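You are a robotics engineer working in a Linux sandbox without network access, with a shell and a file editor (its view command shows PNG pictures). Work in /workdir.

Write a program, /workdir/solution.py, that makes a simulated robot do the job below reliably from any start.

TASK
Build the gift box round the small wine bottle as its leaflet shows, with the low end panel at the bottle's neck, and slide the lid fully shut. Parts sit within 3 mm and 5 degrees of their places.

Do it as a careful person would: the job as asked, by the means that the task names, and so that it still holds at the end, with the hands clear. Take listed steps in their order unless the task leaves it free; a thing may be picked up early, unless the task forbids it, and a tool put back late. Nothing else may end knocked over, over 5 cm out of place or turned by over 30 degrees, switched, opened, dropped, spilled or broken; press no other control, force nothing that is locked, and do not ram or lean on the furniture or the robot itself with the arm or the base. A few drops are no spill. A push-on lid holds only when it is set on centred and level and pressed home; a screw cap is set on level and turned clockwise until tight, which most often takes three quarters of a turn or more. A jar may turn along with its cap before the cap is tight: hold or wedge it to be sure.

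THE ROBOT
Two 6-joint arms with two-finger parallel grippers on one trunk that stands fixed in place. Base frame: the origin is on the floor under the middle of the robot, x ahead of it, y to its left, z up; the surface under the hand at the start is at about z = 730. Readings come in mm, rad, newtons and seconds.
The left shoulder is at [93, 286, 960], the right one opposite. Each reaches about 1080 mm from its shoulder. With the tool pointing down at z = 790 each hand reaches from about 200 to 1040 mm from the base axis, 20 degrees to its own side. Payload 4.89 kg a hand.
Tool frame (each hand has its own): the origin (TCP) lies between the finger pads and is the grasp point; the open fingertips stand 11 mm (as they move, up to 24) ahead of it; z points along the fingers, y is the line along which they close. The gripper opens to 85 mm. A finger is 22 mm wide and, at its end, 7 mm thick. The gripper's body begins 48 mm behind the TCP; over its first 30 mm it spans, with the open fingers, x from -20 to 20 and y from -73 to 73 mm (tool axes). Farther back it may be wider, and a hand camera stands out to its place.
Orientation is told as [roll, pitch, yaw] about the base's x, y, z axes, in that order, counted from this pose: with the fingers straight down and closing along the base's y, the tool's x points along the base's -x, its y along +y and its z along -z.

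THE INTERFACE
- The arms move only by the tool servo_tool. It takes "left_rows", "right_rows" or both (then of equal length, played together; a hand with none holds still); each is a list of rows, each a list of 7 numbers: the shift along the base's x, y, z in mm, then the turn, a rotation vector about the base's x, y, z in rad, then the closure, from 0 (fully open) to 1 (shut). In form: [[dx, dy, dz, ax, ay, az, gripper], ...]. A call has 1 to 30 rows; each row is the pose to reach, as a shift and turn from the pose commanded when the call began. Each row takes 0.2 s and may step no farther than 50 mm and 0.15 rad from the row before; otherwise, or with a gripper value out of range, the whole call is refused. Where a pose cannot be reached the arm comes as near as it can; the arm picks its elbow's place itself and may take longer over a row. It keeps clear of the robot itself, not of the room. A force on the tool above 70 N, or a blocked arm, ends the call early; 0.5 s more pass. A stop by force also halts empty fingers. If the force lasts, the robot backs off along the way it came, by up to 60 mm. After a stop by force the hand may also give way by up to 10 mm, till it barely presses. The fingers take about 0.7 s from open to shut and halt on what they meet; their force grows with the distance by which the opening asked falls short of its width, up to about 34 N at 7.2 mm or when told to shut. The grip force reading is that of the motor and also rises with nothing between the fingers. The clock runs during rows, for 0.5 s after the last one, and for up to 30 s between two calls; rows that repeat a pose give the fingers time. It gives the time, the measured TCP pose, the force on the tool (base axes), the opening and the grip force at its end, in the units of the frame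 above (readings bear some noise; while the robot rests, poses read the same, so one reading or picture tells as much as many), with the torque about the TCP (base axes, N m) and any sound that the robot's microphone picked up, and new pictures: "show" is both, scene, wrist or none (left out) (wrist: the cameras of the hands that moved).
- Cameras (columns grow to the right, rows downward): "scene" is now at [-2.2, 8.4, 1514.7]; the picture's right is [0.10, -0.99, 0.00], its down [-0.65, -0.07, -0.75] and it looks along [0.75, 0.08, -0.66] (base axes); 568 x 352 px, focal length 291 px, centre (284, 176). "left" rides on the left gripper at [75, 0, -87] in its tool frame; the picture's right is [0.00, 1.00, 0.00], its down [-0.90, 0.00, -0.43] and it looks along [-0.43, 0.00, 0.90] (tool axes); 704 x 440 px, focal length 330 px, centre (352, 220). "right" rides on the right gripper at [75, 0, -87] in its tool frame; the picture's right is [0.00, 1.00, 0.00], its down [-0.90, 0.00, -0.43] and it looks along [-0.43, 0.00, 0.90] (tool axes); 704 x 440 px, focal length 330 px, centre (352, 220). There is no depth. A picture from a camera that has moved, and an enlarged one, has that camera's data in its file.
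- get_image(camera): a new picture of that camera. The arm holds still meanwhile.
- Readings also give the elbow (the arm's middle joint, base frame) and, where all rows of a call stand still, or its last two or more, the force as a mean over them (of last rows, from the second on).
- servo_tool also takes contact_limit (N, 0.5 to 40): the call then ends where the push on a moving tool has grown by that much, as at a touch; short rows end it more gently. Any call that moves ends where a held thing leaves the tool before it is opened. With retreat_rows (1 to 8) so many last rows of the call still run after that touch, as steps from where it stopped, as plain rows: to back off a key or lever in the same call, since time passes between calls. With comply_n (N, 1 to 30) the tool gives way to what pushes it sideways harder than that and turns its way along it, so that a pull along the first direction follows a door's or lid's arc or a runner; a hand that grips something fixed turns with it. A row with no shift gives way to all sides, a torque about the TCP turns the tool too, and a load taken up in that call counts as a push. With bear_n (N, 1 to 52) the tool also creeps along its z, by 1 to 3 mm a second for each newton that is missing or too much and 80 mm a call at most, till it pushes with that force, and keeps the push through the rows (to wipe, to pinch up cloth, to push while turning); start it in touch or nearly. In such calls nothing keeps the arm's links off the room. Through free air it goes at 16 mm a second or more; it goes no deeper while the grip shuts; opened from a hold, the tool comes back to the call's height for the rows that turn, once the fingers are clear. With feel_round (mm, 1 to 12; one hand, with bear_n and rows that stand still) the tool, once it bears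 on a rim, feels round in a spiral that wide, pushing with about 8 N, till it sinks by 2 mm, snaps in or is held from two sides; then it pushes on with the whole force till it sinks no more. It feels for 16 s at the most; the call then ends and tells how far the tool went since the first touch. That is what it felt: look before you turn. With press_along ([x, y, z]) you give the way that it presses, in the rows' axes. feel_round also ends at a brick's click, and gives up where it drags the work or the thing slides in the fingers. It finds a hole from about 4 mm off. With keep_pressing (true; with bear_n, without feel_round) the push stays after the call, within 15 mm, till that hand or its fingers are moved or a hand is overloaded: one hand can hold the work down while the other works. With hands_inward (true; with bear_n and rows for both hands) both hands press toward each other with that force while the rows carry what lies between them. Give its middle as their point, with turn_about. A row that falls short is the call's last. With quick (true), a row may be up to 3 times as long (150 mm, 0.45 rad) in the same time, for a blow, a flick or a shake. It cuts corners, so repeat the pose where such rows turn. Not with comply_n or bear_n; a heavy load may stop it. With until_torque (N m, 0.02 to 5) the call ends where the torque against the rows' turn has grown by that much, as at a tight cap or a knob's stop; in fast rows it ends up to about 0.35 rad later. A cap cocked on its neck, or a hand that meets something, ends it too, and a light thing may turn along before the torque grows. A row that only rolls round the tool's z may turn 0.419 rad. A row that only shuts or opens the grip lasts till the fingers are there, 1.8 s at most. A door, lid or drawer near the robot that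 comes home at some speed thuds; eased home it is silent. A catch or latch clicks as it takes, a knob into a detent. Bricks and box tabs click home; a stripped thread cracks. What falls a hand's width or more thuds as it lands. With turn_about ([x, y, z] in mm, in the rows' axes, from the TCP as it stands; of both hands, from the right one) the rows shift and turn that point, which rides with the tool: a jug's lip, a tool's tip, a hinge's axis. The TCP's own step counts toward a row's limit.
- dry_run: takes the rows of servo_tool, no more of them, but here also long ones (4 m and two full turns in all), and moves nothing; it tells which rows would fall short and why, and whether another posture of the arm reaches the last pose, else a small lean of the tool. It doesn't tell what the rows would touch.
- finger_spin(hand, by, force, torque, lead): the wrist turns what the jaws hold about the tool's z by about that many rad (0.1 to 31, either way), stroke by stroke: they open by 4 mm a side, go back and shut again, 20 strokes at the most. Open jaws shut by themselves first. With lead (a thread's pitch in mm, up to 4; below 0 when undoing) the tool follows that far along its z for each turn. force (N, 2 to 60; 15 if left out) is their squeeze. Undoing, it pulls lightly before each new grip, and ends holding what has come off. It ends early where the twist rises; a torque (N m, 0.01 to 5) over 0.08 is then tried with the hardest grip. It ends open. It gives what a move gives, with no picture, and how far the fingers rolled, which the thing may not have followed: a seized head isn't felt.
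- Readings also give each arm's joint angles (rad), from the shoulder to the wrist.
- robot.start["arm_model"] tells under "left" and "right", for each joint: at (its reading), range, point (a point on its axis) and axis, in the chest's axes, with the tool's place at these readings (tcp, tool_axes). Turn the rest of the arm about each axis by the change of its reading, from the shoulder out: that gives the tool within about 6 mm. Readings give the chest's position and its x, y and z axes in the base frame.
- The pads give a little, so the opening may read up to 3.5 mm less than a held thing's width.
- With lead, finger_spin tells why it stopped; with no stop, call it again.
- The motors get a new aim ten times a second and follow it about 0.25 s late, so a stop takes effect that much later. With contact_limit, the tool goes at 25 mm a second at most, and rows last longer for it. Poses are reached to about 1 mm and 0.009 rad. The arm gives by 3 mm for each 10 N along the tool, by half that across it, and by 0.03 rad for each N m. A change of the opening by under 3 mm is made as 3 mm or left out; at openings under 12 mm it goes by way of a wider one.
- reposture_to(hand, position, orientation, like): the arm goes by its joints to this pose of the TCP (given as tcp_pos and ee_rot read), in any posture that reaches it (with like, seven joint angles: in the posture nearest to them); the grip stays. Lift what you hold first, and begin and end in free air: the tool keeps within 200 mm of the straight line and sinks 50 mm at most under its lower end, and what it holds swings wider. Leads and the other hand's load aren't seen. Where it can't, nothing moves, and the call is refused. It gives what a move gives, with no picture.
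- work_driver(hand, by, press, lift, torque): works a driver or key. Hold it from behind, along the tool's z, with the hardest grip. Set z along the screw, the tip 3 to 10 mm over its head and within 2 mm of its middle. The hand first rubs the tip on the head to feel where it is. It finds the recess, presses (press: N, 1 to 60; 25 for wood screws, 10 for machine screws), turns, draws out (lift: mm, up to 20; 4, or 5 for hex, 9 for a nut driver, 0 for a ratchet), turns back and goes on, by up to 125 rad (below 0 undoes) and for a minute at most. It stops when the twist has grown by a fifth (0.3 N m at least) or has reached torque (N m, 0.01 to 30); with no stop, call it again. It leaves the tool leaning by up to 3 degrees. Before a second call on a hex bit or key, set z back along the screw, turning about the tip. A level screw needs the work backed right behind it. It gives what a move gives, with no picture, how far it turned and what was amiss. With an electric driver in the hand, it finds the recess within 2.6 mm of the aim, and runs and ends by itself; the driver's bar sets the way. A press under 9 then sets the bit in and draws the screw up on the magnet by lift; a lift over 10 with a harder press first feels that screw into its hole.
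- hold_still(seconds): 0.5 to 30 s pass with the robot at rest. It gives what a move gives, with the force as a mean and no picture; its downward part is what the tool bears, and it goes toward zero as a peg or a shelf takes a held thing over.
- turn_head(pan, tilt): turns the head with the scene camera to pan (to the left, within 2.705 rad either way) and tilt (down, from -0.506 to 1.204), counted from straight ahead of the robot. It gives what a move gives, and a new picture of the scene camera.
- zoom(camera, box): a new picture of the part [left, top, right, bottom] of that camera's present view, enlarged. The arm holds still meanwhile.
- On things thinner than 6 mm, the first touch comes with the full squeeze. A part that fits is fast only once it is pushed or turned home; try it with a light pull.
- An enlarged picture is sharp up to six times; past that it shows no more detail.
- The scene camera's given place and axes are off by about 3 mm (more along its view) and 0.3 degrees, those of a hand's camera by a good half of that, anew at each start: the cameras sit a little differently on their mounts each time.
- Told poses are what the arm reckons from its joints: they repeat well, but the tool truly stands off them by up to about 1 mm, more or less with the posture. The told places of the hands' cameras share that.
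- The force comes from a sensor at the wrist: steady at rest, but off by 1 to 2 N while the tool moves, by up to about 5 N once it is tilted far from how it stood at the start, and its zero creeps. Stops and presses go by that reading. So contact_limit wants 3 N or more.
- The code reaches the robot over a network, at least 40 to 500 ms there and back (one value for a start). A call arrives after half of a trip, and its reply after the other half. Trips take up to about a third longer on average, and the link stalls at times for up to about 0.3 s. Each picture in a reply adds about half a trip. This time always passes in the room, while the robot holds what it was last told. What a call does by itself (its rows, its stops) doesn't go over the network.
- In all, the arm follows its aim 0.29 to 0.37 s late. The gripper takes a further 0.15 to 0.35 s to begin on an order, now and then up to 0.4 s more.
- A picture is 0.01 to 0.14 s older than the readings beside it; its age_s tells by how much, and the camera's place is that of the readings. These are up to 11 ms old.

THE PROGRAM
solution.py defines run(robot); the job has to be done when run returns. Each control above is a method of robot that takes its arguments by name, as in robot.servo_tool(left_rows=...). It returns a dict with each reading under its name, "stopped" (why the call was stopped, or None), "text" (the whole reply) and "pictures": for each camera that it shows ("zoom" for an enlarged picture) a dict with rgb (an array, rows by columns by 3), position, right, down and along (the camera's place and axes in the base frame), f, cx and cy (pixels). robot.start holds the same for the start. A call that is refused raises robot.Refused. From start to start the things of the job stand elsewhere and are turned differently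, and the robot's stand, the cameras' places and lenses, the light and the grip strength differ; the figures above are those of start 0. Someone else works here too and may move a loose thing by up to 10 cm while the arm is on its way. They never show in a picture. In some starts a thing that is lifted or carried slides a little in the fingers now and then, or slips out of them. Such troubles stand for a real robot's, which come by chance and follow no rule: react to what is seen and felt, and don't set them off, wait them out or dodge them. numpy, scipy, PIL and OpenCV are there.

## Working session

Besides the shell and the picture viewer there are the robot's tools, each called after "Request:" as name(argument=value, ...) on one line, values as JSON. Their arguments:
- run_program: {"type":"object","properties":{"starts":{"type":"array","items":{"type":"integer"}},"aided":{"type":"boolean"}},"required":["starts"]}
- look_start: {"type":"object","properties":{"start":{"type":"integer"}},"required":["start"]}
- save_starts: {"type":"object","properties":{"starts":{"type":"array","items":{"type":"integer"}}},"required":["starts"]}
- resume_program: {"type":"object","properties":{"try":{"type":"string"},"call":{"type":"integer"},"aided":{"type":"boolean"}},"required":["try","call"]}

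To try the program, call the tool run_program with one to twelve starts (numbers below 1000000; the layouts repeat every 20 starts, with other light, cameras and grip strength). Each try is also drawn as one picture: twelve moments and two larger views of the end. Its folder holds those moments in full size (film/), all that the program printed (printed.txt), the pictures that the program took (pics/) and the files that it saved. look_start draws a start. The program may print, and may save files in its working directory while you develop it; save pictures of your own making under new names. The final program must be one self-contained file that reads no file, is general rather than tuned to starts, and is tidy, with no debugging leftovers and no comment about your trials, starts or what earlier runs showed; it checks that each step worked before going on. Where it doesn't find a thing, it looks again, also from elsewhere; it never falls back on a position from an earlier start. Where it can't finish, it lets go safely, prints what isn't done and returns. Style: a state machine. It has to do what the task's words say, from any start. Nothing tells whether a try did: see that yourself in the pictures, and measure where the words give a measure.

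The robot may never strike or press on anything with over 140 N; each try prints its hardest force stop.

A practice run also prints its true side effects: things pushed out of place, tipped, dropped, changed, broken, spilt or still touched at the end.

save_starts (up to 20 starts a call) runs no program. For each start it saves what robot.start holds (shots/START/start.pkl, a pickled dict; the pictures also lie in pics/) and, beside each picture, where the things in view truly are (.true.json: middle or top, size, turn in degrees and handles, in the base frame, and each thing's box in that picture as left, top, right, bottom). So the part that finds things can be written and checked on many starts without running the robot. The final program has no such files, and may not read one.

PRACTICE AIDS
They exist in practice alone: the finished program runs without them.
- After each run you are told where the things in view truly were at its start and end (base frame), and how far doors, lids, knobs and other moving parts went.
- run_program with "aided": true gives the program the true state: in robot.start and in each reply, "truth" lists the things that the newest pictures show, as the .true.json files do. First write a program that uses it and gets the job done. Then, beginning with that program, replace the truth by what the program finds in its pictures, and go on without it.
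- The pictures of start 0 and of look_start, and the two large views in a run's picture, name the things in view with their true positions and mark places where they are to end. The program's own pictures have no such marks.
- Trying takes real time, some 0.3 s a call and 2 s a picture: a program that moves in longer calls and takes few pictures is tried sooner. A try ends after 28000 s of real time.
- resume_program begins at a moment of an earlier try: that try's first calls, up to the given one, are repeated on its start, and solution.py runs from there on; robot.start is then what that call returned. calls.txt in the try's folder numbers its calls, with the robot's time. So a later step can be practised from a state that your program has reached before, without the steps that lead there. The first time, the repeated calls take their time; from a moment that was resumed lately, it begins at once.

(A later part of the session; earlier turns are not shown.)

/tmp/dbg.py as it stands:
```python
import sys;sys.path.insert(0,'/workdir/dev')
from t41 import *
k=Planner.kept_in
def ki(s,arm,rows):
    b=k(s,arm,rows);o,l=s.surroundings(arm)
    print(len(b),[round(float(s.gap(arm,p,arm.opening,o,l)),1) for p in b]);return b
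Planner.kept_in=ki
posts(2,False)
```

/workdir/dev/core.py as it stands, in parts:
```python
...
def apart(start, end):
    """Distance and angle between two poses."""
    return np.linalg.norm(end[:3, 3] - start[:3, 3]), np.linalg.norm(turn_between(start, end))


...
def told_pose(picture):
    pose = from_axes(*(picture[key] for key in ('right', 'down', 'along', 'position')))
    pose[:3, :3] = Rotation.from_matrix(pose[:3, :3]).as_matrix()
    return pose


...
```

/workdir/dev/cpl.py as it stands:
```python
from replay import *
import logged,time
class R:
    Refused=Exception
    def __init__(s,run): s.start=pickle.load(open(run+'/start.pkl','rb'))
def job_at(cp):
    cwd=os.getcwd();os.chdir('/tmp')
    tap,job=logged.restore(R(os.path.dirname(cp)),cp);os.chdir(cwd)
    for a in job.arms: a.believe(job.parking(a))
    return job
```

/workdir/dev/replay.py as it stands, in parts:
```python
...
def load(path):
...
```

View /tmp/b.png

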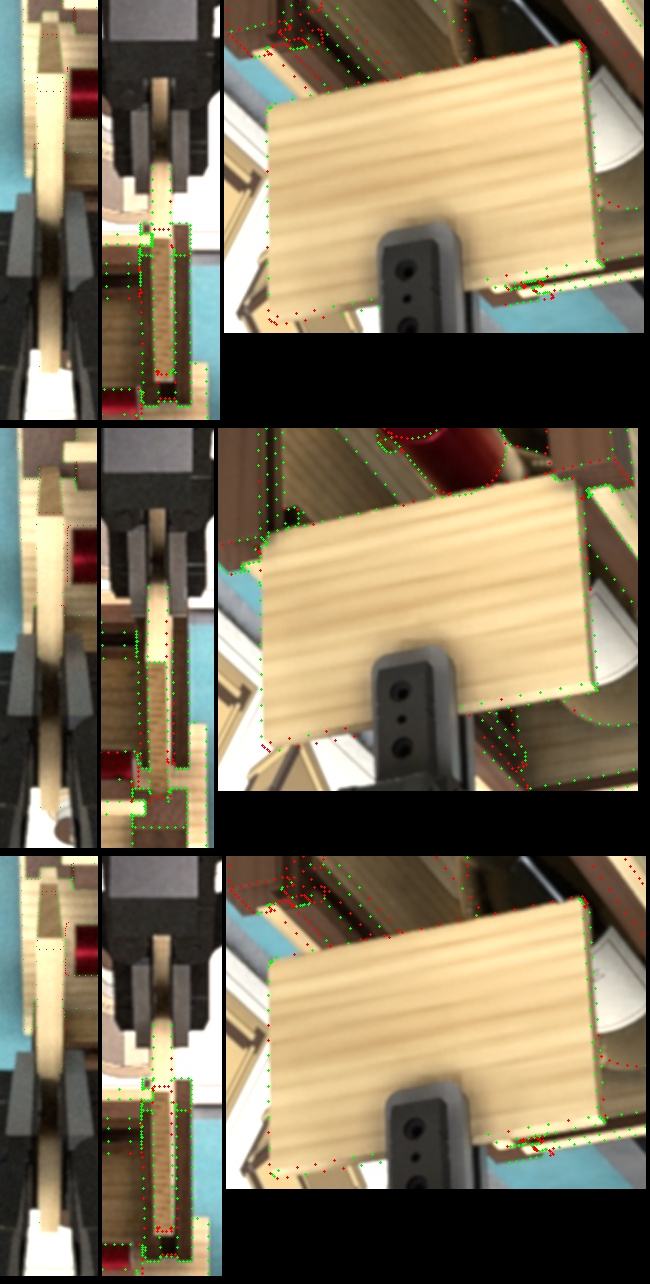

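```bash
cd /workdir; cat dev/src/c_vision.py
```

```text
# ---------------------------------------------------------------------------- fitting models to pictures

EDGE_CONTRAST = 0.025
GAMMA = 2.2

# For each material: the logarithms of red and of blue over green, how far they may stray,
# and the least and greatest logarithm of green.
MATERIALS = {'teal': (-0.33, 0.03, 0.2, 3.0, 5.33), 'pine': (0.18, -0.29, 0.19, 3.3, 6.0),
             'walnut': (0.3, -0.25, 0.25, 0.0, 4.55), 'cherry': (0.5, -0.39, 0.26, 2.0, 4.9),
             'capsule': (1.3, 0.2, 0.8, 0.0, 5.0), 'glass': (0.0, -0.05, 0.35, 0.0, 4.0)}
FLOOR_TINT, TABLE_TINT = np.array([(1.14, 1.0, 0.765), (0.985, 1.0, 1.035)])


def likeness(colours, material):
    """For each colour, from 0 to 1, how well it suits a material; in a glare, red can rise no more."""
    red, blue, stray, darkest, brightest = MATERIALS[material]
    logs = np.log(colours + 5)
    green = logs[..., 1]
    glare = np.clip((colours[..., 1] - 210) / 45, 0, 1)
    off = np.hypot(logs[..., 0] - green - red * (1 - glare), logs[..., 2] - green - blue * (1 - 0.1 * glare))
    shade = np.minimum(green - darkest, brightest - green)
    return np.clip(np.minimum(3 * (1.15 - off / stray), 1 + 4 * shade), 0, 1)


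class View:
    """A picture with its camera's pose, and the boxes of the robot that stood in it."""

    def __init__(self, picture, pose, gains, robot_solids):
        self.pose = pose
        light = (picture['rgb'] * gains ** (1 - (picture['rgb'] / 255) ** 6)).astype(np.float32) ** GAMMA
        self.image = cv2.GaussianBlur(light, (0, 0), 0.8) ** (1 / GAMMA)
        self.size = np.array(self.image.shape[1::-1])
        self.focal = picture['f']
        self.centre = np.array([picture['cx'], picture['cy']]) - 0.5
        self.robot_solids = robot_solids

    @property
    def eye(self):
        return self.pose[:3, 3]

    def project(self, points):
        local = (points - self.eye) @ self.pose[:3, :3]
        return self.centre + self.focal * local[..., :2] / np.maximum(local[..., 2:], 1e-3)

    def rays(self, pixels):
        """The directions through some pixels, each 1 long in the camera's depth."""
        return (pixels - self.centre) / self.focal @ self.pose[:3, :2].T + self.pose[:3, 2]

    def meets(self, rays, heights):
        """Where some rays come down to a height."""
        return self.eye + rays * (heights - self.eye[2]) / np.minimum(rays[:, 2:], -1e-3)

    def shows(self, points, solids):
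        """Which points lie in the picture and are hidden neither by the boxes nor by the robot."""
        pixels = self.project(points)
        seen = ((pixels > 4) & (pixels < self.size - 5)).all(-1)
        seen[seen] = ~hidden(self.eye, points[seen], np.concatenate([solids, self.robot_solids]))
        return seen

    def sample(self, pixels):
        pixels = pixels.astype(np.float32)
        return cv2.remap(self.image, pixels[..., 0], pixels[..., 1], cv2.INTER_LINEAR,
                         borderMode=cv2.BORDER_REPLICATE)

    def read(self, values, points):
        """Looks up a map of the picture's size where the points appear; 0 outside it."""
        pixels = np.rint(self.project(points)).astype(int)
        inside = ((pixels >= 0) & (pixels < self.size)).all(-1)
        pixels[~inside] = 0
        return values[pixels[..., 1], pixels[..., 0]] * inside

    def edge_maps(self, blur):
        """For eight directions across an edge, how clear such an edge is near each pixel."""
        brightness = np.linalg.norm(self.image, axis=2) + 60
        down, right = np.gradient(self.image, axis=(0, 1))
        changes = [np.linalg.norm(right * np.cos(a) + down * np.sin(a), axis=2) / brightness
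                   for a in np.arange(8) * np.pi / 8]
        maps = [np.clip((changes[k] - changes[k - 4] - EDGE_CONTRAST / 2) / 0.05, 0, 1) for k in range(8)]
        disc = cv2.getStructuringElement(cv2.MORPH_ELLIPSE, (2 * int(blur / 2) + 1,) * 2)
        return [cv2.GaussianBlur(cv2.dilate(merit.astype(np.float32), disc), (0, 0), blur) for merit in maps]


class Trace:
    """The edges of one body as they should appear in one view, and what the picture has there."""

    def __init__(self, view, body, solids):
        self.view, self.body = view, body
        marks = body.shape.marks_for(placed(inverse(body.pose), view.eye))
        points = placed(body.pose, marks[:, 0])
        ahead = view.project(points + 0.5 * marks[:, 1] @ body.pose[:3, :3].T)
        pixels = view.project(points)
        keep = view.shows(points, solids)
        depth = np.linalg.norm(points - view.eye, axis=1)
        keep &= np.linalg.norm(ahead - pixels, axis=1) > 0.1 * view.focal / depth
        self.points, self.pixels = marks[keep, 0], pixels[keep]
        self.along = unit(ahead - pixels)[keep]
        self.across = self.along[:, ::-1] * (-1, 1)
        inside = view.project(points - 0.5 * marks[:, 2:].sum(1) @ body.pose[:3, :3].T) - pixels
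        self.across[np.einsum('nj,nj->n', inside[keep], self.across) < 0] *= -1
        within = marks[keep, None, 0] - 0.1 * marks[keep, None, 2:].sum(2) - body.shape.trim[:, 3]
        self.on_trim = (np.abs(within) < body.shape.trim[:, 4]).all(2).any(1)
        self.scale = view.focal / np.linalg.norm(body.middle - view.eye)
        self.found = self.strength = None

    def __len__(self):
        return len(self.points)

    def contrast(self, reach):
        """Across each mark, from -reach to reach pixels: the change of light, the relative change
        of colour, and how well the colour a little farther in suits the body."""
        steps = np.arange(-reach - 1, reach + 4)
        line = self.pixels[:, None] + steps[:, None] * self.across[:, None]
        colours = sum(self.view.sample(line + k * self.along[:, None]) for k in (-1.5, 0, 1.5)) / 3
        before, after = colours[:, :-4], colours[:, 2:-2]
        change = np.linalg.norm(after ** GAMMA - before ** GAMMA, axis=2)
        relative = np.linalg.norm(after - before, axis=2) / 2 / (np.linalg.norm(colours[:, 1:-3], axis=2) + 60)
        suits = likeness(colours, self.body.material) if self.body.material else np.ones(line.shape[:2])
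        suits[self.on_trim] = likeness(colours[self.on_trim], 'walnut')
        return change, relative, np.maximum(suits[:, 3:-1], suits[:, 4:]).clip(0.25)

    def match(self, reach):
        """Finds for each mark the most telling edge within reach."""
        change, relative, suits = self.contrast(reach + 1)
        before, here, after, relative = change[:, :-2], change[:, 1:-1], change[:, 2:], relative[:, 1:-1]
        steps = np.arange(-reach, reach + 1)
        peaks = ((here >= before) & (here > after) & (relative > EDGE_CONTRAST)) * suits[:, 1:-1]
        merit = peaks * np.minimum(relative, 0.15) * np.exp(-(steps / (reach + 0.5)) ** 2)
        best = (np.arange(len(self)), merit.argmax(1))
        bend = np.minimum(before[best] - 2 * here[best] + after[best], -1e-9)
        offset = steps[best[1]] + np.clip((before[best] - after[best]) / (2 * bend), -1, 1)
        self.found = self.pixels + offset[:, None] * self.across
        self.strength = peaks[best] * np.minimum(relative[best] / 0.08, 1)

    def misses(self):
        pixels = self.view.project(placed(self.body.pose, self.points))
        return np.einsum('nj,nj->n', self.found - pixels, self.across)

    def slopes(self, freedom):
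        """Pixels across each edge for each of the six motions of a freedom."""
        points = placed(self.body.pose, self.points)
        axes = self.view.pose[:3, :3]
        local = (points - self.view.eye) @ axes
        depth_part = -np.einsum('nj,nj->n', self.across, local[:, :2] / local[:, 2:])
        pull = self.view.focal / local[:, 2:] * np.column_stack([self.across, depth_part]) @ axes.T
        result = np.zeros((len(self), 6))
        for mover, sign in ((self.body, 1), (self.view, -1)):
            if mover in freedom.pivots:
                pivot = freedom.pivots[mover] @ freedom.motion
                result[:, :3] += sign * pull @ pivot[:3, :3]
                result[:, 3:] += sign * np.radians(np.cross(points - pivot[:3, 3], pull) @ pivot[:3, :3])
        return result


class Freedom:
    """Lets bodies or cameras shift and turn together, each way by about its spread.

    The six motions are counted in the pivot's axes; without a pivot, in each mover's own.
    """

    def __init__(self, movers, spread, pivot=None):
        self.pivots = {mover: mover.pose if pivot is None else pivot for mover in movers}
        self.starts = {mover: mover.pose for mover in movers}
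        self.spread = np.maximum(spread, 1e-3)
        self.value = np.zeros(6)

    @property
    def motion(self):
        return frame(self.value[:3], self.value[3:])

    def add(self, change):
        self.value = self.value + change
        for mover, pivot in self.pivots.items():
            mover.pose = pivot @ self.motion @ inverse(pivot) @ self.starts[mover]


def traces_of(views, bodies, scenery):
    solids = np.concatenate([body.solids for body in dict.fromkeys([*bodies, *scenery])])
    traces = [Trace(view, body, solids) for view in views for body in bodies]
    return [trace for trace in traces if len(trace)]


def scores(traces, freedom, changes, slack):
    """How well the edges would lie on contrast after each change, give or take `slack` mm."""
    total = np.zeros(len(changes))
    for trace in traces:
        moves = changes @ trace.slopes(freedom).T
        reach = int(min(np.abs(moves).max(), 90)) + 2
        _, relative, suits = trace.contrast(reach)
        merit = suits * np.clip((relative - EDGE_CONTRAST / 2) / 0.06, 0, 1)
        blur = max(0.7, slack * trace.scale)
        merit = cv2.GaussianBlur(merit, (int(6 * blur) | 1, 1), blur)
        index = np.clip(np.rint(moves).astype(int) + reach, 0, 2 * reach)
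        total += merit[np.arange(len(trace)), index].sum(1)
    return total


def search(views, bodies, scenery, freedom, changes, slack=0.7):
    """Moves a freedom to the best of many changes, as a start for `fit`.

    Where the pictures leave a doubt, things are taken to have stayed in place.
    """
    total = scores(traces_of(views, bodies, scenery), freedom, changes, slack)
    total += 3 * np.exp(-np.sum((freedom.value + changes) ** 2, 1) / 8)
    freedom.add(changes[total.argmax()])


def fit(views, bodies, scenery, freedoms, reaches=(6, 4, 2, 2)):
    """Moves the freedoms till the bodies' edges lie on those of the pictures.

    Blur makes a body look a little fatter or thinner all round; that much is left out.
    """
    weight = np.concatenate([1 / freedom.spread ** 2 for freedom in freedoms])
    for reach in reaches:
        traces = traces_of(views, bodies, scenery)
        for trace in traces:
            trace.match(reach)
        for _ in range(3):
            normal = np.diag(weight)
            pull = -weight * np.concatenate([freedom.value for freedom in freedoms])
            for trace in traces:
                misses = trace.misses()
                trust = trace.strength / (1 + (misses / (0.3 * reach)) ** 2)
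                slopes = np.hstack([trace.slopes(freedom) for freedom in freedoms])
                weighted = slopes.T * trust - np.outer(trust @ slopes, trust) / (trust.sum() + 8)
                normal = normal + weighted @ slopes
                pull = pull + weighted @ misses
            for freedom, change in zip(freedoms, np.linalg.solve(normal, pull).reshape(-1, 6)):
                freedom.add(change)


def confirmations(views, bodies, scenery):
    """For each mark on the bodies' visible edges, from 0 to 1, how clearly the pictures confirm it."""
    values = [np.zeros(0)]
    for trace in traces_of(views, bodies, scenery):
        trace.match(2)
        values.append(trace.strength * (np.abs(trace.misses()) < max(1.3, 0.45 * trace.scale)))
    return np.concatenate(values)
```

```bash
cd /workdir; cat dev/src/d_arm.py; ls runs/054_start3003/pics | wc -l; ls runs/054_start3003/pics | sed -n '1,12p'; sed -n '372,384p' runs/054_start3003/calls.txt; ls dev
```

```text
# ---------------------------------------------------------------------------- the arms and cameras

FULL_OPENING = 85.0
TOOL_DOWN = np.diag([-1.0, 1.0, -1.0, 1.0])
HAND_CAMERA = frame((75, 0, -87), -25.5 * Y) @ frame(turn=90 * Z)


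class Setback(Exception):
    """A step went wrong; the message tells how, and the weight how much it counts towards giving up."""

    def __init__(self, message, weight=1):
        super().__init__(message)
        self.weight = weight


def told_pose(picture):
    pose = from_axes(*(picture[key] for key in ('right', 'down', 'along', 'position')))
    pose[:3, :3] = Rotation.from_matrix(pose[:3, :3]).as_matrix()
    return pose


def fingertip(opening):
    """How far ahead of the TCP the fingertips stand; they swing on links of 57 mm."""
    return 24 - 57.15 + np.sqrt(57.15 ** 2 - (opening / 2 - 6.2) ** 2)


@functools.lru_cache(None)
def finger_solids(opening):
    tip, inner = fingertip(opening), opening / 2
    spans = []
    for s in (-1, 1):
        spans += [(-11, 11, s * inner, s * (inner + 7), tip - 38, tip),
                  (-7.5, 7.5, s * (inner + 7), s * (inner + 14), tip - 42, tip - 7)]
    return boxes(*spans)


@functools.lru_cache(None)
def palm_solids(opening):
    """Finger links, gripper body, camera and the box opposite the camera, in the tool frame."""
    tip, inner = fingertip(opening), opening / 2
    swing = 0.57 - np.arcsin((inner - 6.2) / 57.15)
    links = [((inner + 12, tip - 38), (inner + 27, tip - 57), 28), ((inner + 8, tip - 43), (13, -84), 39),
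             ((inner + 23, tip - 52), (31 + 33 * np.cos(swing), -95 + 32 * np.sin(swing)), 28)]
    group = [boxes((-20, 20, -30, 30, -80, -48), (-20, 20, -64, 64, -96, -64), (-38, 38, -40, 40, -200, -76),
                   (62, 100, -16, 16, -122, -81), (-57, -30, -25, 25, -130, -78))]
    for s, (start, end, width) in itertools.product((-1, 1), links):
        group.append(beam((0, s * start[0], start[1]), (0, s * end[0], end[1]), X, width, 13))
    return np.concatenate(group)


@dataclass
class Posture:
    """How much reach an arm has left, how far its wrist is spun, and the beams along its links."""
    spare_reach: float
    spin: float
    beams: list

    def links(self):
        return np.concatenate([beam(start, end, across, size, size) for start, end, across, size in self.beams])


class Arm:
    """One arm: its kinematics, its latest readings, what it holds and the rows that move it."""

    def __init__(self, robot, name):
        self.robot, self.name = robot, name
        self.side = 1 if name == 'left' else -1
        model = robot.start['arm_model'][name]
        points, axes = np.array(model['point']), np.array(model['axis'])
        self.base = points[0] + robot.start['chest position']
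        self.upper = np.linalg.norm(cross(points[3] - points[1], axes[1]))
        self.fore = np.linalg.norm(cross(points[4] - points[3], axes[1]))
        self.offset = (points[5] - points[0]) @ axes[1]
        self.wrist = abs((points[6] - points[5]) @ axes[5])
        self.hand = abs((np.array(model['tcp']) - points[5]) @ axes[6])
        self.spin_limit = np.degrees(model['range'][6][1]) - 5
        self.load = self.hold = None
        self.bias, self.sightings = np.zeros(3), 0
        self.read(robot.start)
        self.sight(robot.start['pictures'][name])
        self.aim, self.checks = self.pose, 3
        self.asked = FULL_OPENING if self.opening > 80 else 0.0

    def read(self, reply):
        turn = Rotation.from_euler('xyz', reply[self.name + '_ee_rot']).as_rotvec(degrees=True)
        self.reading = frame(reply[self.name + '_tcp_pos'], turn) @ TOOL_DOWN
        self.opening = float(np.clip(reply[self.name + '_opening'], 0, FULL_OPENING))
        self.believe(shifted(self.reading, self.bias))

    def sight(self, picture):
        """Takes the tool's pose from that of its camera, which is steadier than the readings."""
        self.believe(told_pose(picture) @ inverse(HAND_CAMERA))
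        self.sightings += 1
        self.bias = self.bias + (self.pose[:3, 3] - self.reading[:3, 3] - self.bias) / self.sightings

    def believe(self, pose):
        self.pose = pose
        if self.load:
            self.load.pose = pose @ self.hold

    def carry(self, part):
        """From now on the part rides with the tool as it stands; None for an empty hand."""
        self.load = part
        self.hold = inverse(self.pose) @ part.pose if part else None

    def check_aim(self):
        """In free air the tool stands at its aim, give or take; the mean of such checks tells the aim."""
        self.checks += 1
        self.aim = blend(self.aim, self.pose, 1 / self.checks)

    def upward_force(self):
        reply = self.robot.hold_still(seconds=0.8)
        return reply[self.name + '_ft_force'][2]

    def leaning(self, target, lean):
        """The turn that leans a hand over a point back towards its shoulder."""
        return frame(turn=lean * cross(unit((target - self.base) * (1, 1, 0)), Z))

    def posture(self, pose):
        """The elbow-up posture for a tool pose; None if it is out of reach or near a lock."""
        tool = pose[:3, 2]
        centre = pose[:3, 3] - self.hand * tool
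        out = (centre - self.base)[:2]
        if np.linalg.norm(out) < 300:
            return None
        bearing = np.arctan2(out[1], out[0]) - np.arcsin(self.offset / np.linalg.norm(out))
        ahead = np.cos(bearing) * X + np.sin(bearing) * Y
        aside = cross(Z, ahead)
        link = cross(tool, aside)
        if np.linalg.norm(link) < 0.35:
            return None
        link = unit(link)
        knuckle = centre - self.wrist * link
        root = knuckle - self.offset * aside
        reach = np.linalg.norm(root - self.base)
        spare = self.upper + self.fore - reach
        spin = np.degrees(np.arctan2(cross(link, pose[:3, 0]) @ tool, -link @ pose[:3, 0]))
        if spare < 6 or abs(spin) > self.spin_limit:
            return None
        line = (root - self.base) / reach
        foot = (reach ** 2 + self.upper ** 2 - self.fore ** 2) / (2 * reach)
        elbow = self.base + foot * line + np.sqrt(self.upper ** 2 - foot ** 2) * cross(line, aside)
        inward = np.sign(self.offset) * aside
        return Posture(spare, spin, [
            (centre - 60 * tool, centre + 60 * tool, link, 84), (knuckle - 60 * link, centre, aside, 84),
            (root - 60 * inward, knuckle, link, 84), (elbow, root, aside, 90),
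            (elbow - 45 * inward, elbow + 205 * inward, line, 120),
            (self.base + 138 * inward, elbow + 138 * inward, aside, 130)])

    @property
    def solids(self):
        """The boxes of the arm and hand as they stand."""
        hand = np.concatenate([finger_solids(round(self.opening)), palm_solids(round(self.opening))])
        posture = self.posture(self.pose)
        return np.concatenate([placed_boxes(self.pose, hand)] + ([posture.links] if posture else []))

    def follow(self, poses, **options):
        """Runs through poses, one for each row; tells why it stopped, if it did.

        Rows count from the aim: the pose last asked for, which the tool only comes near to.
        After a stop the aim is known only roughly.
        """
        closure = 1 - self.asked / FULL_OPENING
        for first in range(0, len(poses), 29):
            chunk = poses[first:first + 29]
            rows = [[*(pose[:3, 3] - self.aim[:3, 3]), *np.radians(turn_between(self.aim, pose)), closure]
                    for pose in chunk + chunk[-1:]]
            reply = self.robot.servo_tool(**{self.name + '_rows': np.array(rows).tolist()}, show='none', **options)
            self.read(reply)
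            stopped = reply['stopped'] or (None if is_near(self.pose, chunk[-1], 10, 5) else 'the arm fell short')
            if stopped:
                self.aim, self.checks = self.pose, 0
                return stopped
            self.aim = chunk[-1]
        if not options and np.linalg.norm(rows[-1][:3]) > 20:
            self.check_aim()
        return None

    def line(self, goal, step=30.0, **options):
        return self.follow(between(self.aim, goal, step), **options)

    def set_opening(self, opening):
        self.asked = float(np.clip(opening, 0, FULL_OPENING))
        self.follow([self.aim] * 2)


def between(start, end, step=30.0, extra_turns=0):
    """Poses on a straight line, at most `step` mm and 7 degrees apart; the last is the end."""
    turned = sum(apart(blend(start, end, k / 4, extra_turns), blend(start, end, (k + 1) / 4, extra_turns))[1]
                 for k in range(4))
    count = int(max(apart(start, end)[0] / step, turned / min(7.0, step)) - 0.01) + 1
    return [blend(start, end, k / count, extra_turns) for k in range(1, count + 1)]


class Cameras:
    """Takes pictures and corrects their told poses by what calibration has found."""

    def __init__(self, robot, arms):
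        self.robot, self.arms = robot, arms
        names = ['scene'] + [arm.name for arm in arms]
        self.mounts = {name: np.eye(4) for name in names}
        self.gains = {name: np.ones(3) for name in names}
        self.whole = {name: self.view(name, robot.start['pictures'][name]) for name in names}

    def view(self, name, picture):
        robot_solids = grown(np.concatenate([arm.solids for arm in self.arms]), 2.0)
        return View(picture, told_pose(picture) @ self.mounts[name], self.gains[name], robot_solids)

    def balance(self, name, views, floor):
        """Takes the colour cast out of a camera's pictures, by the pine of the floor in the first."""
        points = placed(floor.pose, list(itertools.product(range(-40, 41, 10), range(-50, 41, 10), (0,))))
        colour = np.median(views[0].sample(views[0].project(points)[None])[0], 0)
        gains = np.clip(FLOOR_TINT * colour[1] / colour, 0.72, 1.4)
        self.gains[name] = self.gains[name] * gains
        for view in views:
            view.image *= gains

    def hand(self, arm):
        picture = self.robot.get_image(camera=arm.name)['pictures'][arm.name]
        arm.sight(picture)
        return self.view(arm.name, picture)

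    def turn_head(self, pan, tilt):
        self.whole['scene'] = self.view('scene', self.robot.turn_head(pan=pan, tilt=tilt)['pictures']['scene'])
        return self.whole['scene']

    def zoom(self, name, points):
        """The part of a camera's view that shows these points, enlarged."""
        if name != 'scene':
            self.whole[name].pose = self.arms[name == 'right'].pose @ HAND_CAMERA
        size, pixels = self.whole[name].size, self.whole[name].project(points)
        low, high = pixels.min(0) - 4, pixels.max(0) + 4
        extent = size * np.clip(np.max((high - low) / size), 1 / 6, 1)
        corner = np.clip((low + high - extent) / 2, 0, size - extent)
        box = [int(value) for value in (*corner, *(corner + extent))]
        return self.view(name, self.robot.zoom(camera=name, box=box)['pictures']['zoom'])

    def all_round(self, arm, points):
        """Pictures of some points from the hand that is near them, the head and the other hand."""
        others = [other.name for other in self.arms if other is not arm and not other.load]
        return [self.hand(arm)] + [self.zoom(name, points) for name in ('scene', *others)]


524
000_left.json
000_left.png
000_right.json
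000_right.png
000_scene.json
000_scene.png
004_scene.json
004_scene.png
005_zoom.json
005_zoom.png
006_zoom.json
006_zoom.png
372 734.0 s servo_tool
373 736.9 s servo_tool
374 742.7 s servo_tool
375 742.8 s get_image
376 743.0 s zoom
377 743.1 s zoom
378 746.6 s servo_tool
379 748.5 s servo_tool
380 748.6 s get_image
381 748.8 s zoom
382 748.9 s zoom
383 752.5 s servo_tool
384 753.6 s servo_tool
__pycache__
brief.py
build.sh
cal.py
core.py
cpl.py
dbg.py
dd.py
dropped.pkl
drops.py
ed.py
ex.py
final_041.py
final_053.py
geo.py
good_035.py
js.py
ld.py
lg.sh
log.txt
logged.py
m001_held.jpg
m001_held.pkl
mont.py
ov.py
replay.py
rs.sh
shim.py
src
st.py
t10.py
t11.py
t12.py
t13.py
t14.py
t15.py
t16.py
t17.py
t18.py
t19.py
t2.py
t20.py
t21.py
t22.py
t23.py
t24.py
t25.py
t26.py
t27.py
t28.py
t29.py
t3.py
t30.py
t31.py
t32.py
t33.py
t34.py
t35.py
t36.py
t37.py
t38.py
t39.py
t4.py
t40.py
t41.py
t5.py
t6.py
t7.py
t8.py
t9.py
t_cal.py
unused.py
```

```bash
cd /workdir/dev; cat replay.py; cat ld.py; cat t35.py | head -40; cat ../runs/054_start3003/pics/377_zoom.json; ls ../runs/ | tail -50 | tr '\n' ' '; du -sh ../runs; df -h /workdir | tail -1
```

```text
from dbg import *
import pickle,glob
np.set_printoptions(precision=1,suppress=True,linewidth=200)
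KINDS={k.name:k for k,_ in STEPS}
import os,functools,core
@functools.lru_cache(2)
def thumbs(d):
    fs=sorted(glob.glob(d+'/pics/*.png'));return fs,[cv2.resize(cv2.imread(f,0),(32,20),interpolation=cv2.INTER_AREA).astype(float) for f in fs]
def reblur(path,w):
    old=cv2.imdecode(w.image,1).astype(np.float32)
    fs,T=thumbs(os.path.dirname(path));t=cv2.resize(cv2.cvtColor(old,cv2.COLOR_RGB2GRAY),(32,20),interpolation=cv2.INTER_AREA)
    e=[np.std(x/x.mean()-t/t.mean()) for x in T];raw=cv2.imread(fs[np.argmin(e)])[:,:,::-1].astype(np.float32)
    g=np.median(old/np.maximum(cv2.GaussianBlur(raw,(0,0),.8),1),(0,1))
    return View(dict(rgb=raw,f=1,cx=0,cy=0),None,np.array(g),None).image
def load(path):
    vs,B,args=pickle.load(open(path,'rb'))
    views=[]
    for w in vs:
        v=View.__new__(View);v.__dict__.update({k:x for k,x in w.__dict__.items() if k in('pose','size','focal','centre','robot_solids')});v.image=reblur(path,w);views.append(v)
    bench=Bench(B[0][1]);bench.floor.pose=B[2][1];bench.parts=[];bench.missing=[]
    for n,p,s in B[3:]:
        q=Part(KINDS[n],p);q.step=s;bench.parts.append(q)
    return views,bench,args
class FakeArm:
    def __init__(s,pose,part): s.pose=pose;s.load=part;s.hold=inverse(pose)@part.pose
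    def carry(s,p): s.hold=inverse(s.pose)@p.pose
def facepts(body,eye,m=2.0):
    P=[]
    for b in body.solids:
        for k in range(3):
            for s in (-1,1):
                n=s*b[k];c=b[3]+n*b[4,k]
                if unit(eye-c)@n<0.2: continue
                i,j=[a for a in range(3) if a!=k]
                if min(b[4,i],b[4,j])<m: continue
                for u in np.linspace(-1,1,5):
                    for v in np.linspace(-1,1,5):
                        P.append((c+u*(b[4,i]-m)*b[i]+v*(b[4,j]-m)*b[j],abs(n[2])>.7))
    return P
"""labelled locate dumps"""
from replay import *
import re
from dd import get
L=layouts()
def items(pat='031'):
    out=[]
    for d in sorted(glob.glob('/workdir/runs/%s_*'%pat)):
        lay=L[int(d.split('start')[1])%20];lines=open(d+'/log.txt').read().split('\n');picks=[];kind=None
        for i,l in enumerate(lines):
            m=re.match(r'\s+plan (.*) (left|right) ',l)
            if m: kind=m.group(1)
            m=re.match(r'\s+(\d+) loose .* (\S+) at \[(.*?)\]',l)
            if m and float(m.group(2))>.6: picks.append((int(m.group(1)),kind,np.array(m.group(3).split(),float)))
        for f in sorted(glob.glob(d+'/m*_locate.pkl')):
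            n=int(f.split('/m')[-1][:3]);vs,B,a=pickle.load(open(f,'rb'))
            known=[placed(p,KINDS[k].shape.middle) for k,p,s in B[3:] if k==a[0]]
            lab=[p for k,kd,p in picks if k>n and kd==a[0] and not any(np.linalg.norm(p-q)<8 for q in known)][:1]
            if not lab: lab=[v[0] for k,v in lay.items() if a[0] in k and a[0] in('foot cradle','bottle') and 'neck' not in k and (a[0]!='bottle' or 'wine' in k)]
            out.append((f,n,a[0],len(vs),lab[0] if lab else None))
    return out
def inview(views,b,p): return sum(bool(v.shows(p[None],np.concatenate([x.solids for x in b.bodies]))[0]) for v in views)
from dd import *
import cpl,sys,glob,re
from multiprocessing import Pool
def one(run):
    out={}
    for cp in sorted(glob.glob(run+'/cp*.pkl'),key=lambda s:int(s.split('/cp')[1][:-4])):
        job=cpl.job_at(cp);b=job.bench;P=job.planner;step=b.next_step()
        if b.missing or b.doubted or step in out or step==12: continue
        kind=STEPS[step][0]
        parts=[p for p in b.parts if p.kind is kind and p.step is None]
        plans=[p for p in (P.plan(q,step) for q in parts) if p]
        if not plans: out[step]='-';continue
        pl=min(plans,key=lambda plan: plan.cost + apart(plan.part.pose, b.floor.pose)[0] / 20)
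        ob=b.obstacles(pl.part);g=pl.grasp
        t=pl.part.pose@level(0,0,0,pl.twin)@g.pose;s=b.seat(step)@g.pose
        out[step]='%.1f/%.1f'%(min(P.gap(pl.arm,t,w,ob) for w in (g.width,pl.opening)),min(P.gap(pl.arm,s,w,ob) for w in (g.width,min(85,g.width+10))))
    return run[-6:]+' '+' '.join(f'{k}:{v}' for k,v in out.items() if k>3)
for r in Pool(2).imap(one,sorted(glob.glob('/workdir/runs/036*'))+['/workdir/runs/034_start123','/workdir/runs/034_start131']): print(r,flush=True)
040_start40014 040_start40015 040_start40016 040_start40019 041_start60000 041_start60003 041_start60004 041_start60006 041_start60007 041_start60008 041_start60010 041_start60011 041_start60013 041_start60016 041_start60017 041_start60018 052_start60011 052_start70007 052_start70026 052_start70029 052_start70043 052_start70076 052_start70085 052_start70089 052_start70104 052_start70141 052_start70161 052_start70163 053_start80001 053_start80002 053_start80005 053_start80007 053_start80009 053_start80010 053_start80012 053_start80014 053_start80015 053_start80017 053_start80018 053_start80019 054_start3000 054_start3003 054_start3005 054_start3007 054_start3008 054_start3010 054_start3013 054_start3016 054_start3019 054_start80002 18G	../runs
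/dev/vda        252G   22G   60G  27% /cat: ../runs/054_start3003/pics/377_zoom.json: No such file or directory
```

```bash
cd /workdir/runs/054_start3003; ls pics | grep json | tr '\n' ' ' | cut -c1-1500; echo; cat pics/$(ls pics | grep json | sed -n 150p); echo; grep -c "get_image\|zoom\|turn_head" calls.txt; ls pics | grep -c json; cat ../../dev/cpl.py
```

```text
000_left.json 000_right.json 000_scene.json 004_scene.json 005_zoom.json 006_zoom.json 007_zoom.json 010_left.json 012_left.json 015_left.json 017_left.json 022_right.json 024_right.json 027_right.json 029_right.json 032_zoom.json 033_zoom.json 034_zoom.json 035_zoom.json 038_right.json 039_zoom.json 041_right.json 042_zoom.json 046_right.json 047_zoom.json 048_zoom.json 051_zoom.json 052_zoom.json 053_zoom.json 054_zoom.json 057_left.json 058_zoom.json 060_left.json 061_zoom.json 065_left.json 066_zoom.json 067_zoom.json 070_left.json 071_zoom.json 077_left.json 078_zoom.json 079_zoom.json 086_left.json 087_zoom.json 088_zoom.json 093_right.json 094_zoom.json 101_right.json 102_zoom.json 103_zoom.json 1051_left.json 1052_zoom.json 1053_zoom.json 1056_left.json 1057_zoom.json 1058_zoom.json 111_right.json 1126_zoom.json 1127_zoom.json 1128_zoom.json 1129_zoom.json 112_zoom.json 1131_left.json 1132_zoom.json 1134_left.json 1135_zoom.json 1138_left.json 1139_zoom.json 113_zoom.json 1140_zoom.json 1142_left.json 1143_zoom.json 1149_left.json 1150_zoom.json 1151_zoom.json 1156_right.json 1158_right.json 118_left.json 119_zoom.json 130_zoom.json 131_zoom.json 132_zoom.json 133_zoom.json 136_left.json 137_zoom.json 139_left.json 140_zoom.json 143_left.json 144_zoom.json 145_zoom.json 148_left.json 149_zoom.json 154_left.json 155_zoom.json 156_zoom.json 162_left.json 163_zoom.json 164_zoom.json 169_right.json 170_zoom.json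 180_zoom.json 181_zoom.json 182_zoom.json 183_zoom.json 186_

{"position": [733.4, 496.4, 981.2], "right": [1.0, 0.0075, -0.0001], "down": [0.0068, -0.9017, 0.4323], "along": [0.0032, -0.4322, -0.9017], "f": 329.7, "cx": 352.0, "cy": 220.0, "age_s": 0.035}
259
262
from replay import *
import logged,time
class R:
    Refused=Exception
    def __init__(s,run): s.start=pickle.load(open(run+'/start.pkl','rb'))
def job_at(cp):
    cwd=os.getcwd();os.chdir('/tmp')
    tap,job=logged.restore(R(os.path.dirname(cp)),cp);os.chdir(cwd)
    for a in job.arms: a.believe(job.parking(a))
    return job
```

```bash
cd /workdir/dev; cat > held.py <<'E'
"""held dumps with the cameras' original poses"""
from replay import *
import json,re
@functools.lru_cache(4)
def jsons(d):
    out=[]
    for f in sorted(glob.glob(d+'/pics/*.json'),key=lambda f:int(os.path.basename(f).split('_')[0])):
        j=json.load(open(f));out.append((f,j,told_pose(j)))
    cps=sorted(glob.glob(d+'/cp*.pkl'));cp=pickle.load(open(cps[0],'rb'))
    return out,cp['mounts'],cp['gains']
def originals(path,views):
    """(file, name, original pose) for each view"""
    J,M,G=jsons(os.path.dirname(path));out=[];start=0
    for k,v in enumerate(views):
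        best=None
        for i,(f,j,p) in enumerate(J):
            if k and not start<i<=start+k: continue
            if abs(j['f']-v.focal)>.5 or abs(j['cx']-.5-v.centre[0])>.6 or abs(j['cy']-.5-v.centre[1])>.6: continue
            names=['scene'] if p[2,3]>1400 else ['left','right']
            for n in names:
                if 'zoom' not in f and n not in os.path.basename(f): continue
                q=p@M[n];e=apart(q,v.pose);e=e[0]*(k==0)+e[1]*30
                if best is None or e<best[0]: best=(e,i,f,n,q)
        if best is None: return None
        if k==0: start=best[1]
        out.append(best[2:])
    return out
if __name__=='__main__':
    import sys
    for d in sorted(sum((glob.glob('/workdir/runs/%s*'%a) for a in sys.argv[1:]),[])):
        S=[]
        for f in sorted(glob.glob(d+'/m*_held.pkl')):
            vs,B,a=pickle.load(open(f,'rb'));o=originals(f,vs)
            if not o or len(vs)<3: continue
            S.append((int(f.split('/m')[-1][:3]),B[a[0]][0][:4],vs[1].pose[:3,3]-o[1][2][:3,3],vs[2].pose[:3,3]-o[2][2][:3,3]))
        n=np.array([np.linalg.norm(s[3]) for s in S]);n1=np.array([np.linalg.norm(s[2]) for s in S])
        print(d[14:],len(S),'head %.1f %.1f'%(np.median(n1),n1.max()),'other %.1f'%np.median(n),*[f'{s[0]}{s[1]}{s[3]}' for s,x in zip(S,n) if x>2.8][:5])
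E
OMP_NUM_THREADS=1 python3 held.py 054 053 052 041
```

```text
numpy/_core/fromnumeric.py:3860: RuntimeWarning: Mean of empty slice.
  return _methods._mean(a, axis=axis, dtype=dtype,
numpy/_core/_methods.py:144: RuntimeWarning: invalid value encountered in scalar divide
  ret = ret.dtype.type(ret / rcount)
Traceback (most recent call last):
  File "/workdir/dev/held.py", line 37, in <module>
    print(d[14:],len(S),'head %.1f %.1f'%(np.median(n1),n1.max()),'other %.1f'%np.median(n),*[f'{s[0]}{s[1]}{s[3]}' for s,x in zip(S,n) if x>2.8][:5])
                                                        ~~~~~~^^
ValueError: zero-size array to reduction operation maximum which has no identity
```

```bash
cd /workdir/dev; cat ../runs/054_start3003/pics/{376,377,378,379}_*.json 2>/dev/null; ls ../runs/054_start3003/pics/ | grep "^3[6-9]" | tr '\n' ' '; python3 - <<'E'
from held import *
vs,B,a=pickle.load(open('/workdir/runs/054_start3003/m076_held.pkl','rb'))
for v in vs: print(v.focal,v.centre,v.size,v.pose[:3,3])
print(originals('/workdir/runs/054_start3003/m076_held.pkl',vs))
E
```

```text
361_left.json 361_left.png 362_zoom.json 362_zoom.png 363_zoom.json 363_zoom.png 365_left.json 365_left.png 367_left.json 367_left.png 369_left.json 369_left.png 371_left.json 371_left.png 373_left.json 373_left.png 374_zoom.json 374_zoom.png 380_left.json 380_left.png 381_zoom.json 381_zoom.png 382_zoom.json 382_zoom.png 385_left.json 385_left.png 386_zoom.json 386_zoom.png 387_zoom.json 387_zoom.png 395_left.json 395_left.png 396_zoom.json 396_zoom.png 397_zoom.json 397_zoom.png 329.7 [351.5 219.5] [704 440] [ 659.    11.3 1017.2]
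1467.7 [467.6 178.2] [568 352] [  -0.6   -3.3 1511.3]
1589.9 [192.4 111. ] [704 440] [ 505.3 -608.3 1180.6]
[('/workdir/runs/054_start3003/pics/417_left.json', 'left', array([[  -0. ,    0.9,    0.4,  659. ],
       [   1. ,    0. ,   -0. ,   11.3],
       [  -0. ,    0.4,   -0.9, 1017.2],
       [   0. ,    0. ,    0. ,    1. ]])), ('/workdir/runs/054_start3003/pics/418_zoom.json', 'scene', array([[   0. ,   -0.7,    0.7,    0.4],
       [  -1. ,    0. ,    0. ,   -2.6],
       [  -0. ,   -0.7,   -0.7, 1510.3],
       [   0. ,    0. ,    0. ,    1. ]])), ('/workdir/runs/054_start3003/pics/419_zoom.json', 'right', array([[  -0.9,    0.2,    0.4,  504.2],
       [   0.4,    0.5,    0.8, -607.3],
       [  -0. ,    0.8,   -0.5, 1182.5],
       [   0. ,    0. ,    0. ,    1. ]]))]
```

```bash
cd /workdir/dev; sed -i "s/        n=np.array(\[np.linalg.norm(s\[3\])/        if not S: print(d,'none');continue\n        n=np.array([np.linalg.norm(s[3])/" held.py; OMP_NUM_THREADS=1 python3 held.py 054 053 052 041
```

```text
/workdir/runs/041_start60000 none
/workdir/runs/041_start60003 none
/workdir/runs/041_start60004 none
/workdir/runs/041_start60006 none
/workdir/runs/041_start60007 none
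/workdir/runs/041_start60008 none
/workdir/runs/041_start60010 none
/workdir/runs/041_start60011 none
/workdir/runs/041_start60013 none
/workdir/runs/041_start60016 none
/workdir/runs/041_start60017 none
/workdir/runs/041_start60018 none
052_start60011 27 head 0.7 1.6 other 1.6
052_start70007 24 head 1.1 2.1 other 1.8
052_start70026 28 head 0.7 1.5 other 1.2
052_start70029 24 head 0.8 1.3 other 1.1
052_start70043 28 head 1.4 2.1 other 1.4
052_start70076 25 head 0.8 1.9 other 1.5
052_start70085 30 head 0.5 1.5 other 2.1 55tall[ 1.7 -3.  -0.2] 56tall[ 1.6 -2.8 -0.1] 57tall[ 1.6 -3.  -0.2]
052_start70089 26 head 0.7 1.4 other 1.4
052_start70104 24 head 0.8 2.0 other 1.2
052_start70141 23 head 1.0 1.9 other 2.2
052_start70161 26 head 1.4 1.9 other 1.3
052_start70163 28 head 1.3 1.8 other 0.9 54tall[-1.2 -2.6 -0.1] 55tall[-1.2 -2.8 -0. ]
/workdir/runs/053_start80001 none
/workdir/runs/053_start80002 none
/workdir/runs/053_start80005 none
/workdir/runs/053_start80007 none
/workdir/runs/053_start80009 none
/workdir/runs/053_start80010 none
/workdir/runs/053_start80012 none
/workdir/runs/053_start80014 none
/workdir/runs/053_start80015 none
/workdir/runs/053_start80017 none
/workdir/runs/053_start80018 none
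/workdir/runs/053_start80019 none
054_start3000 28 head 1.4 2.2 other 1.0
054_start3003 42 head 1.3 2.5 other 2.4 28corn[-2.3 -1.1 -2. ] 52side[-2.5 -1.1 -1.7] 53side[-2.6 -1.2 -1.6] 56side[-3.1 -3.1 -0.6] 57side[-2.9 -2.4 -1.2]
054_start3005 26 head 0.6 1.9 other 0.7 84lid[ 0.5 -5.2 -0.7]
054_start3007 28 head 0.9 1.7 other 0.9
054_start3008 25 head 0.8 1.6 other 1.5
054_start3010 29 head 0.8 1.7 other 1.8 52bott[-2.8 -0.6  0.2] 75low [-0.6 -3.4  1.7] 77low [-1.  -2.8  1.6]
054_start3013 24 head 0.5 1.4 other 1.3 78lid[-1.3  1.9  1.8] 79lid[-1.1  2.   1.8]
054_start3016 25 head 0.9 2.1 other 1.3
054_start3019 26 head 0.7 1.3 other 2.9 16corn[ 2.3 -1.3 -0.9] 46neck[ 1.9 -2.4  0.1] 53side[ 1.9 -2.  -1. ] 54side[ 1.8 -2.  -1. ] 55side[ 1.2 -2.5 -1.2]
054_start80002 27 head 0.7 1.6 other 1.2
```

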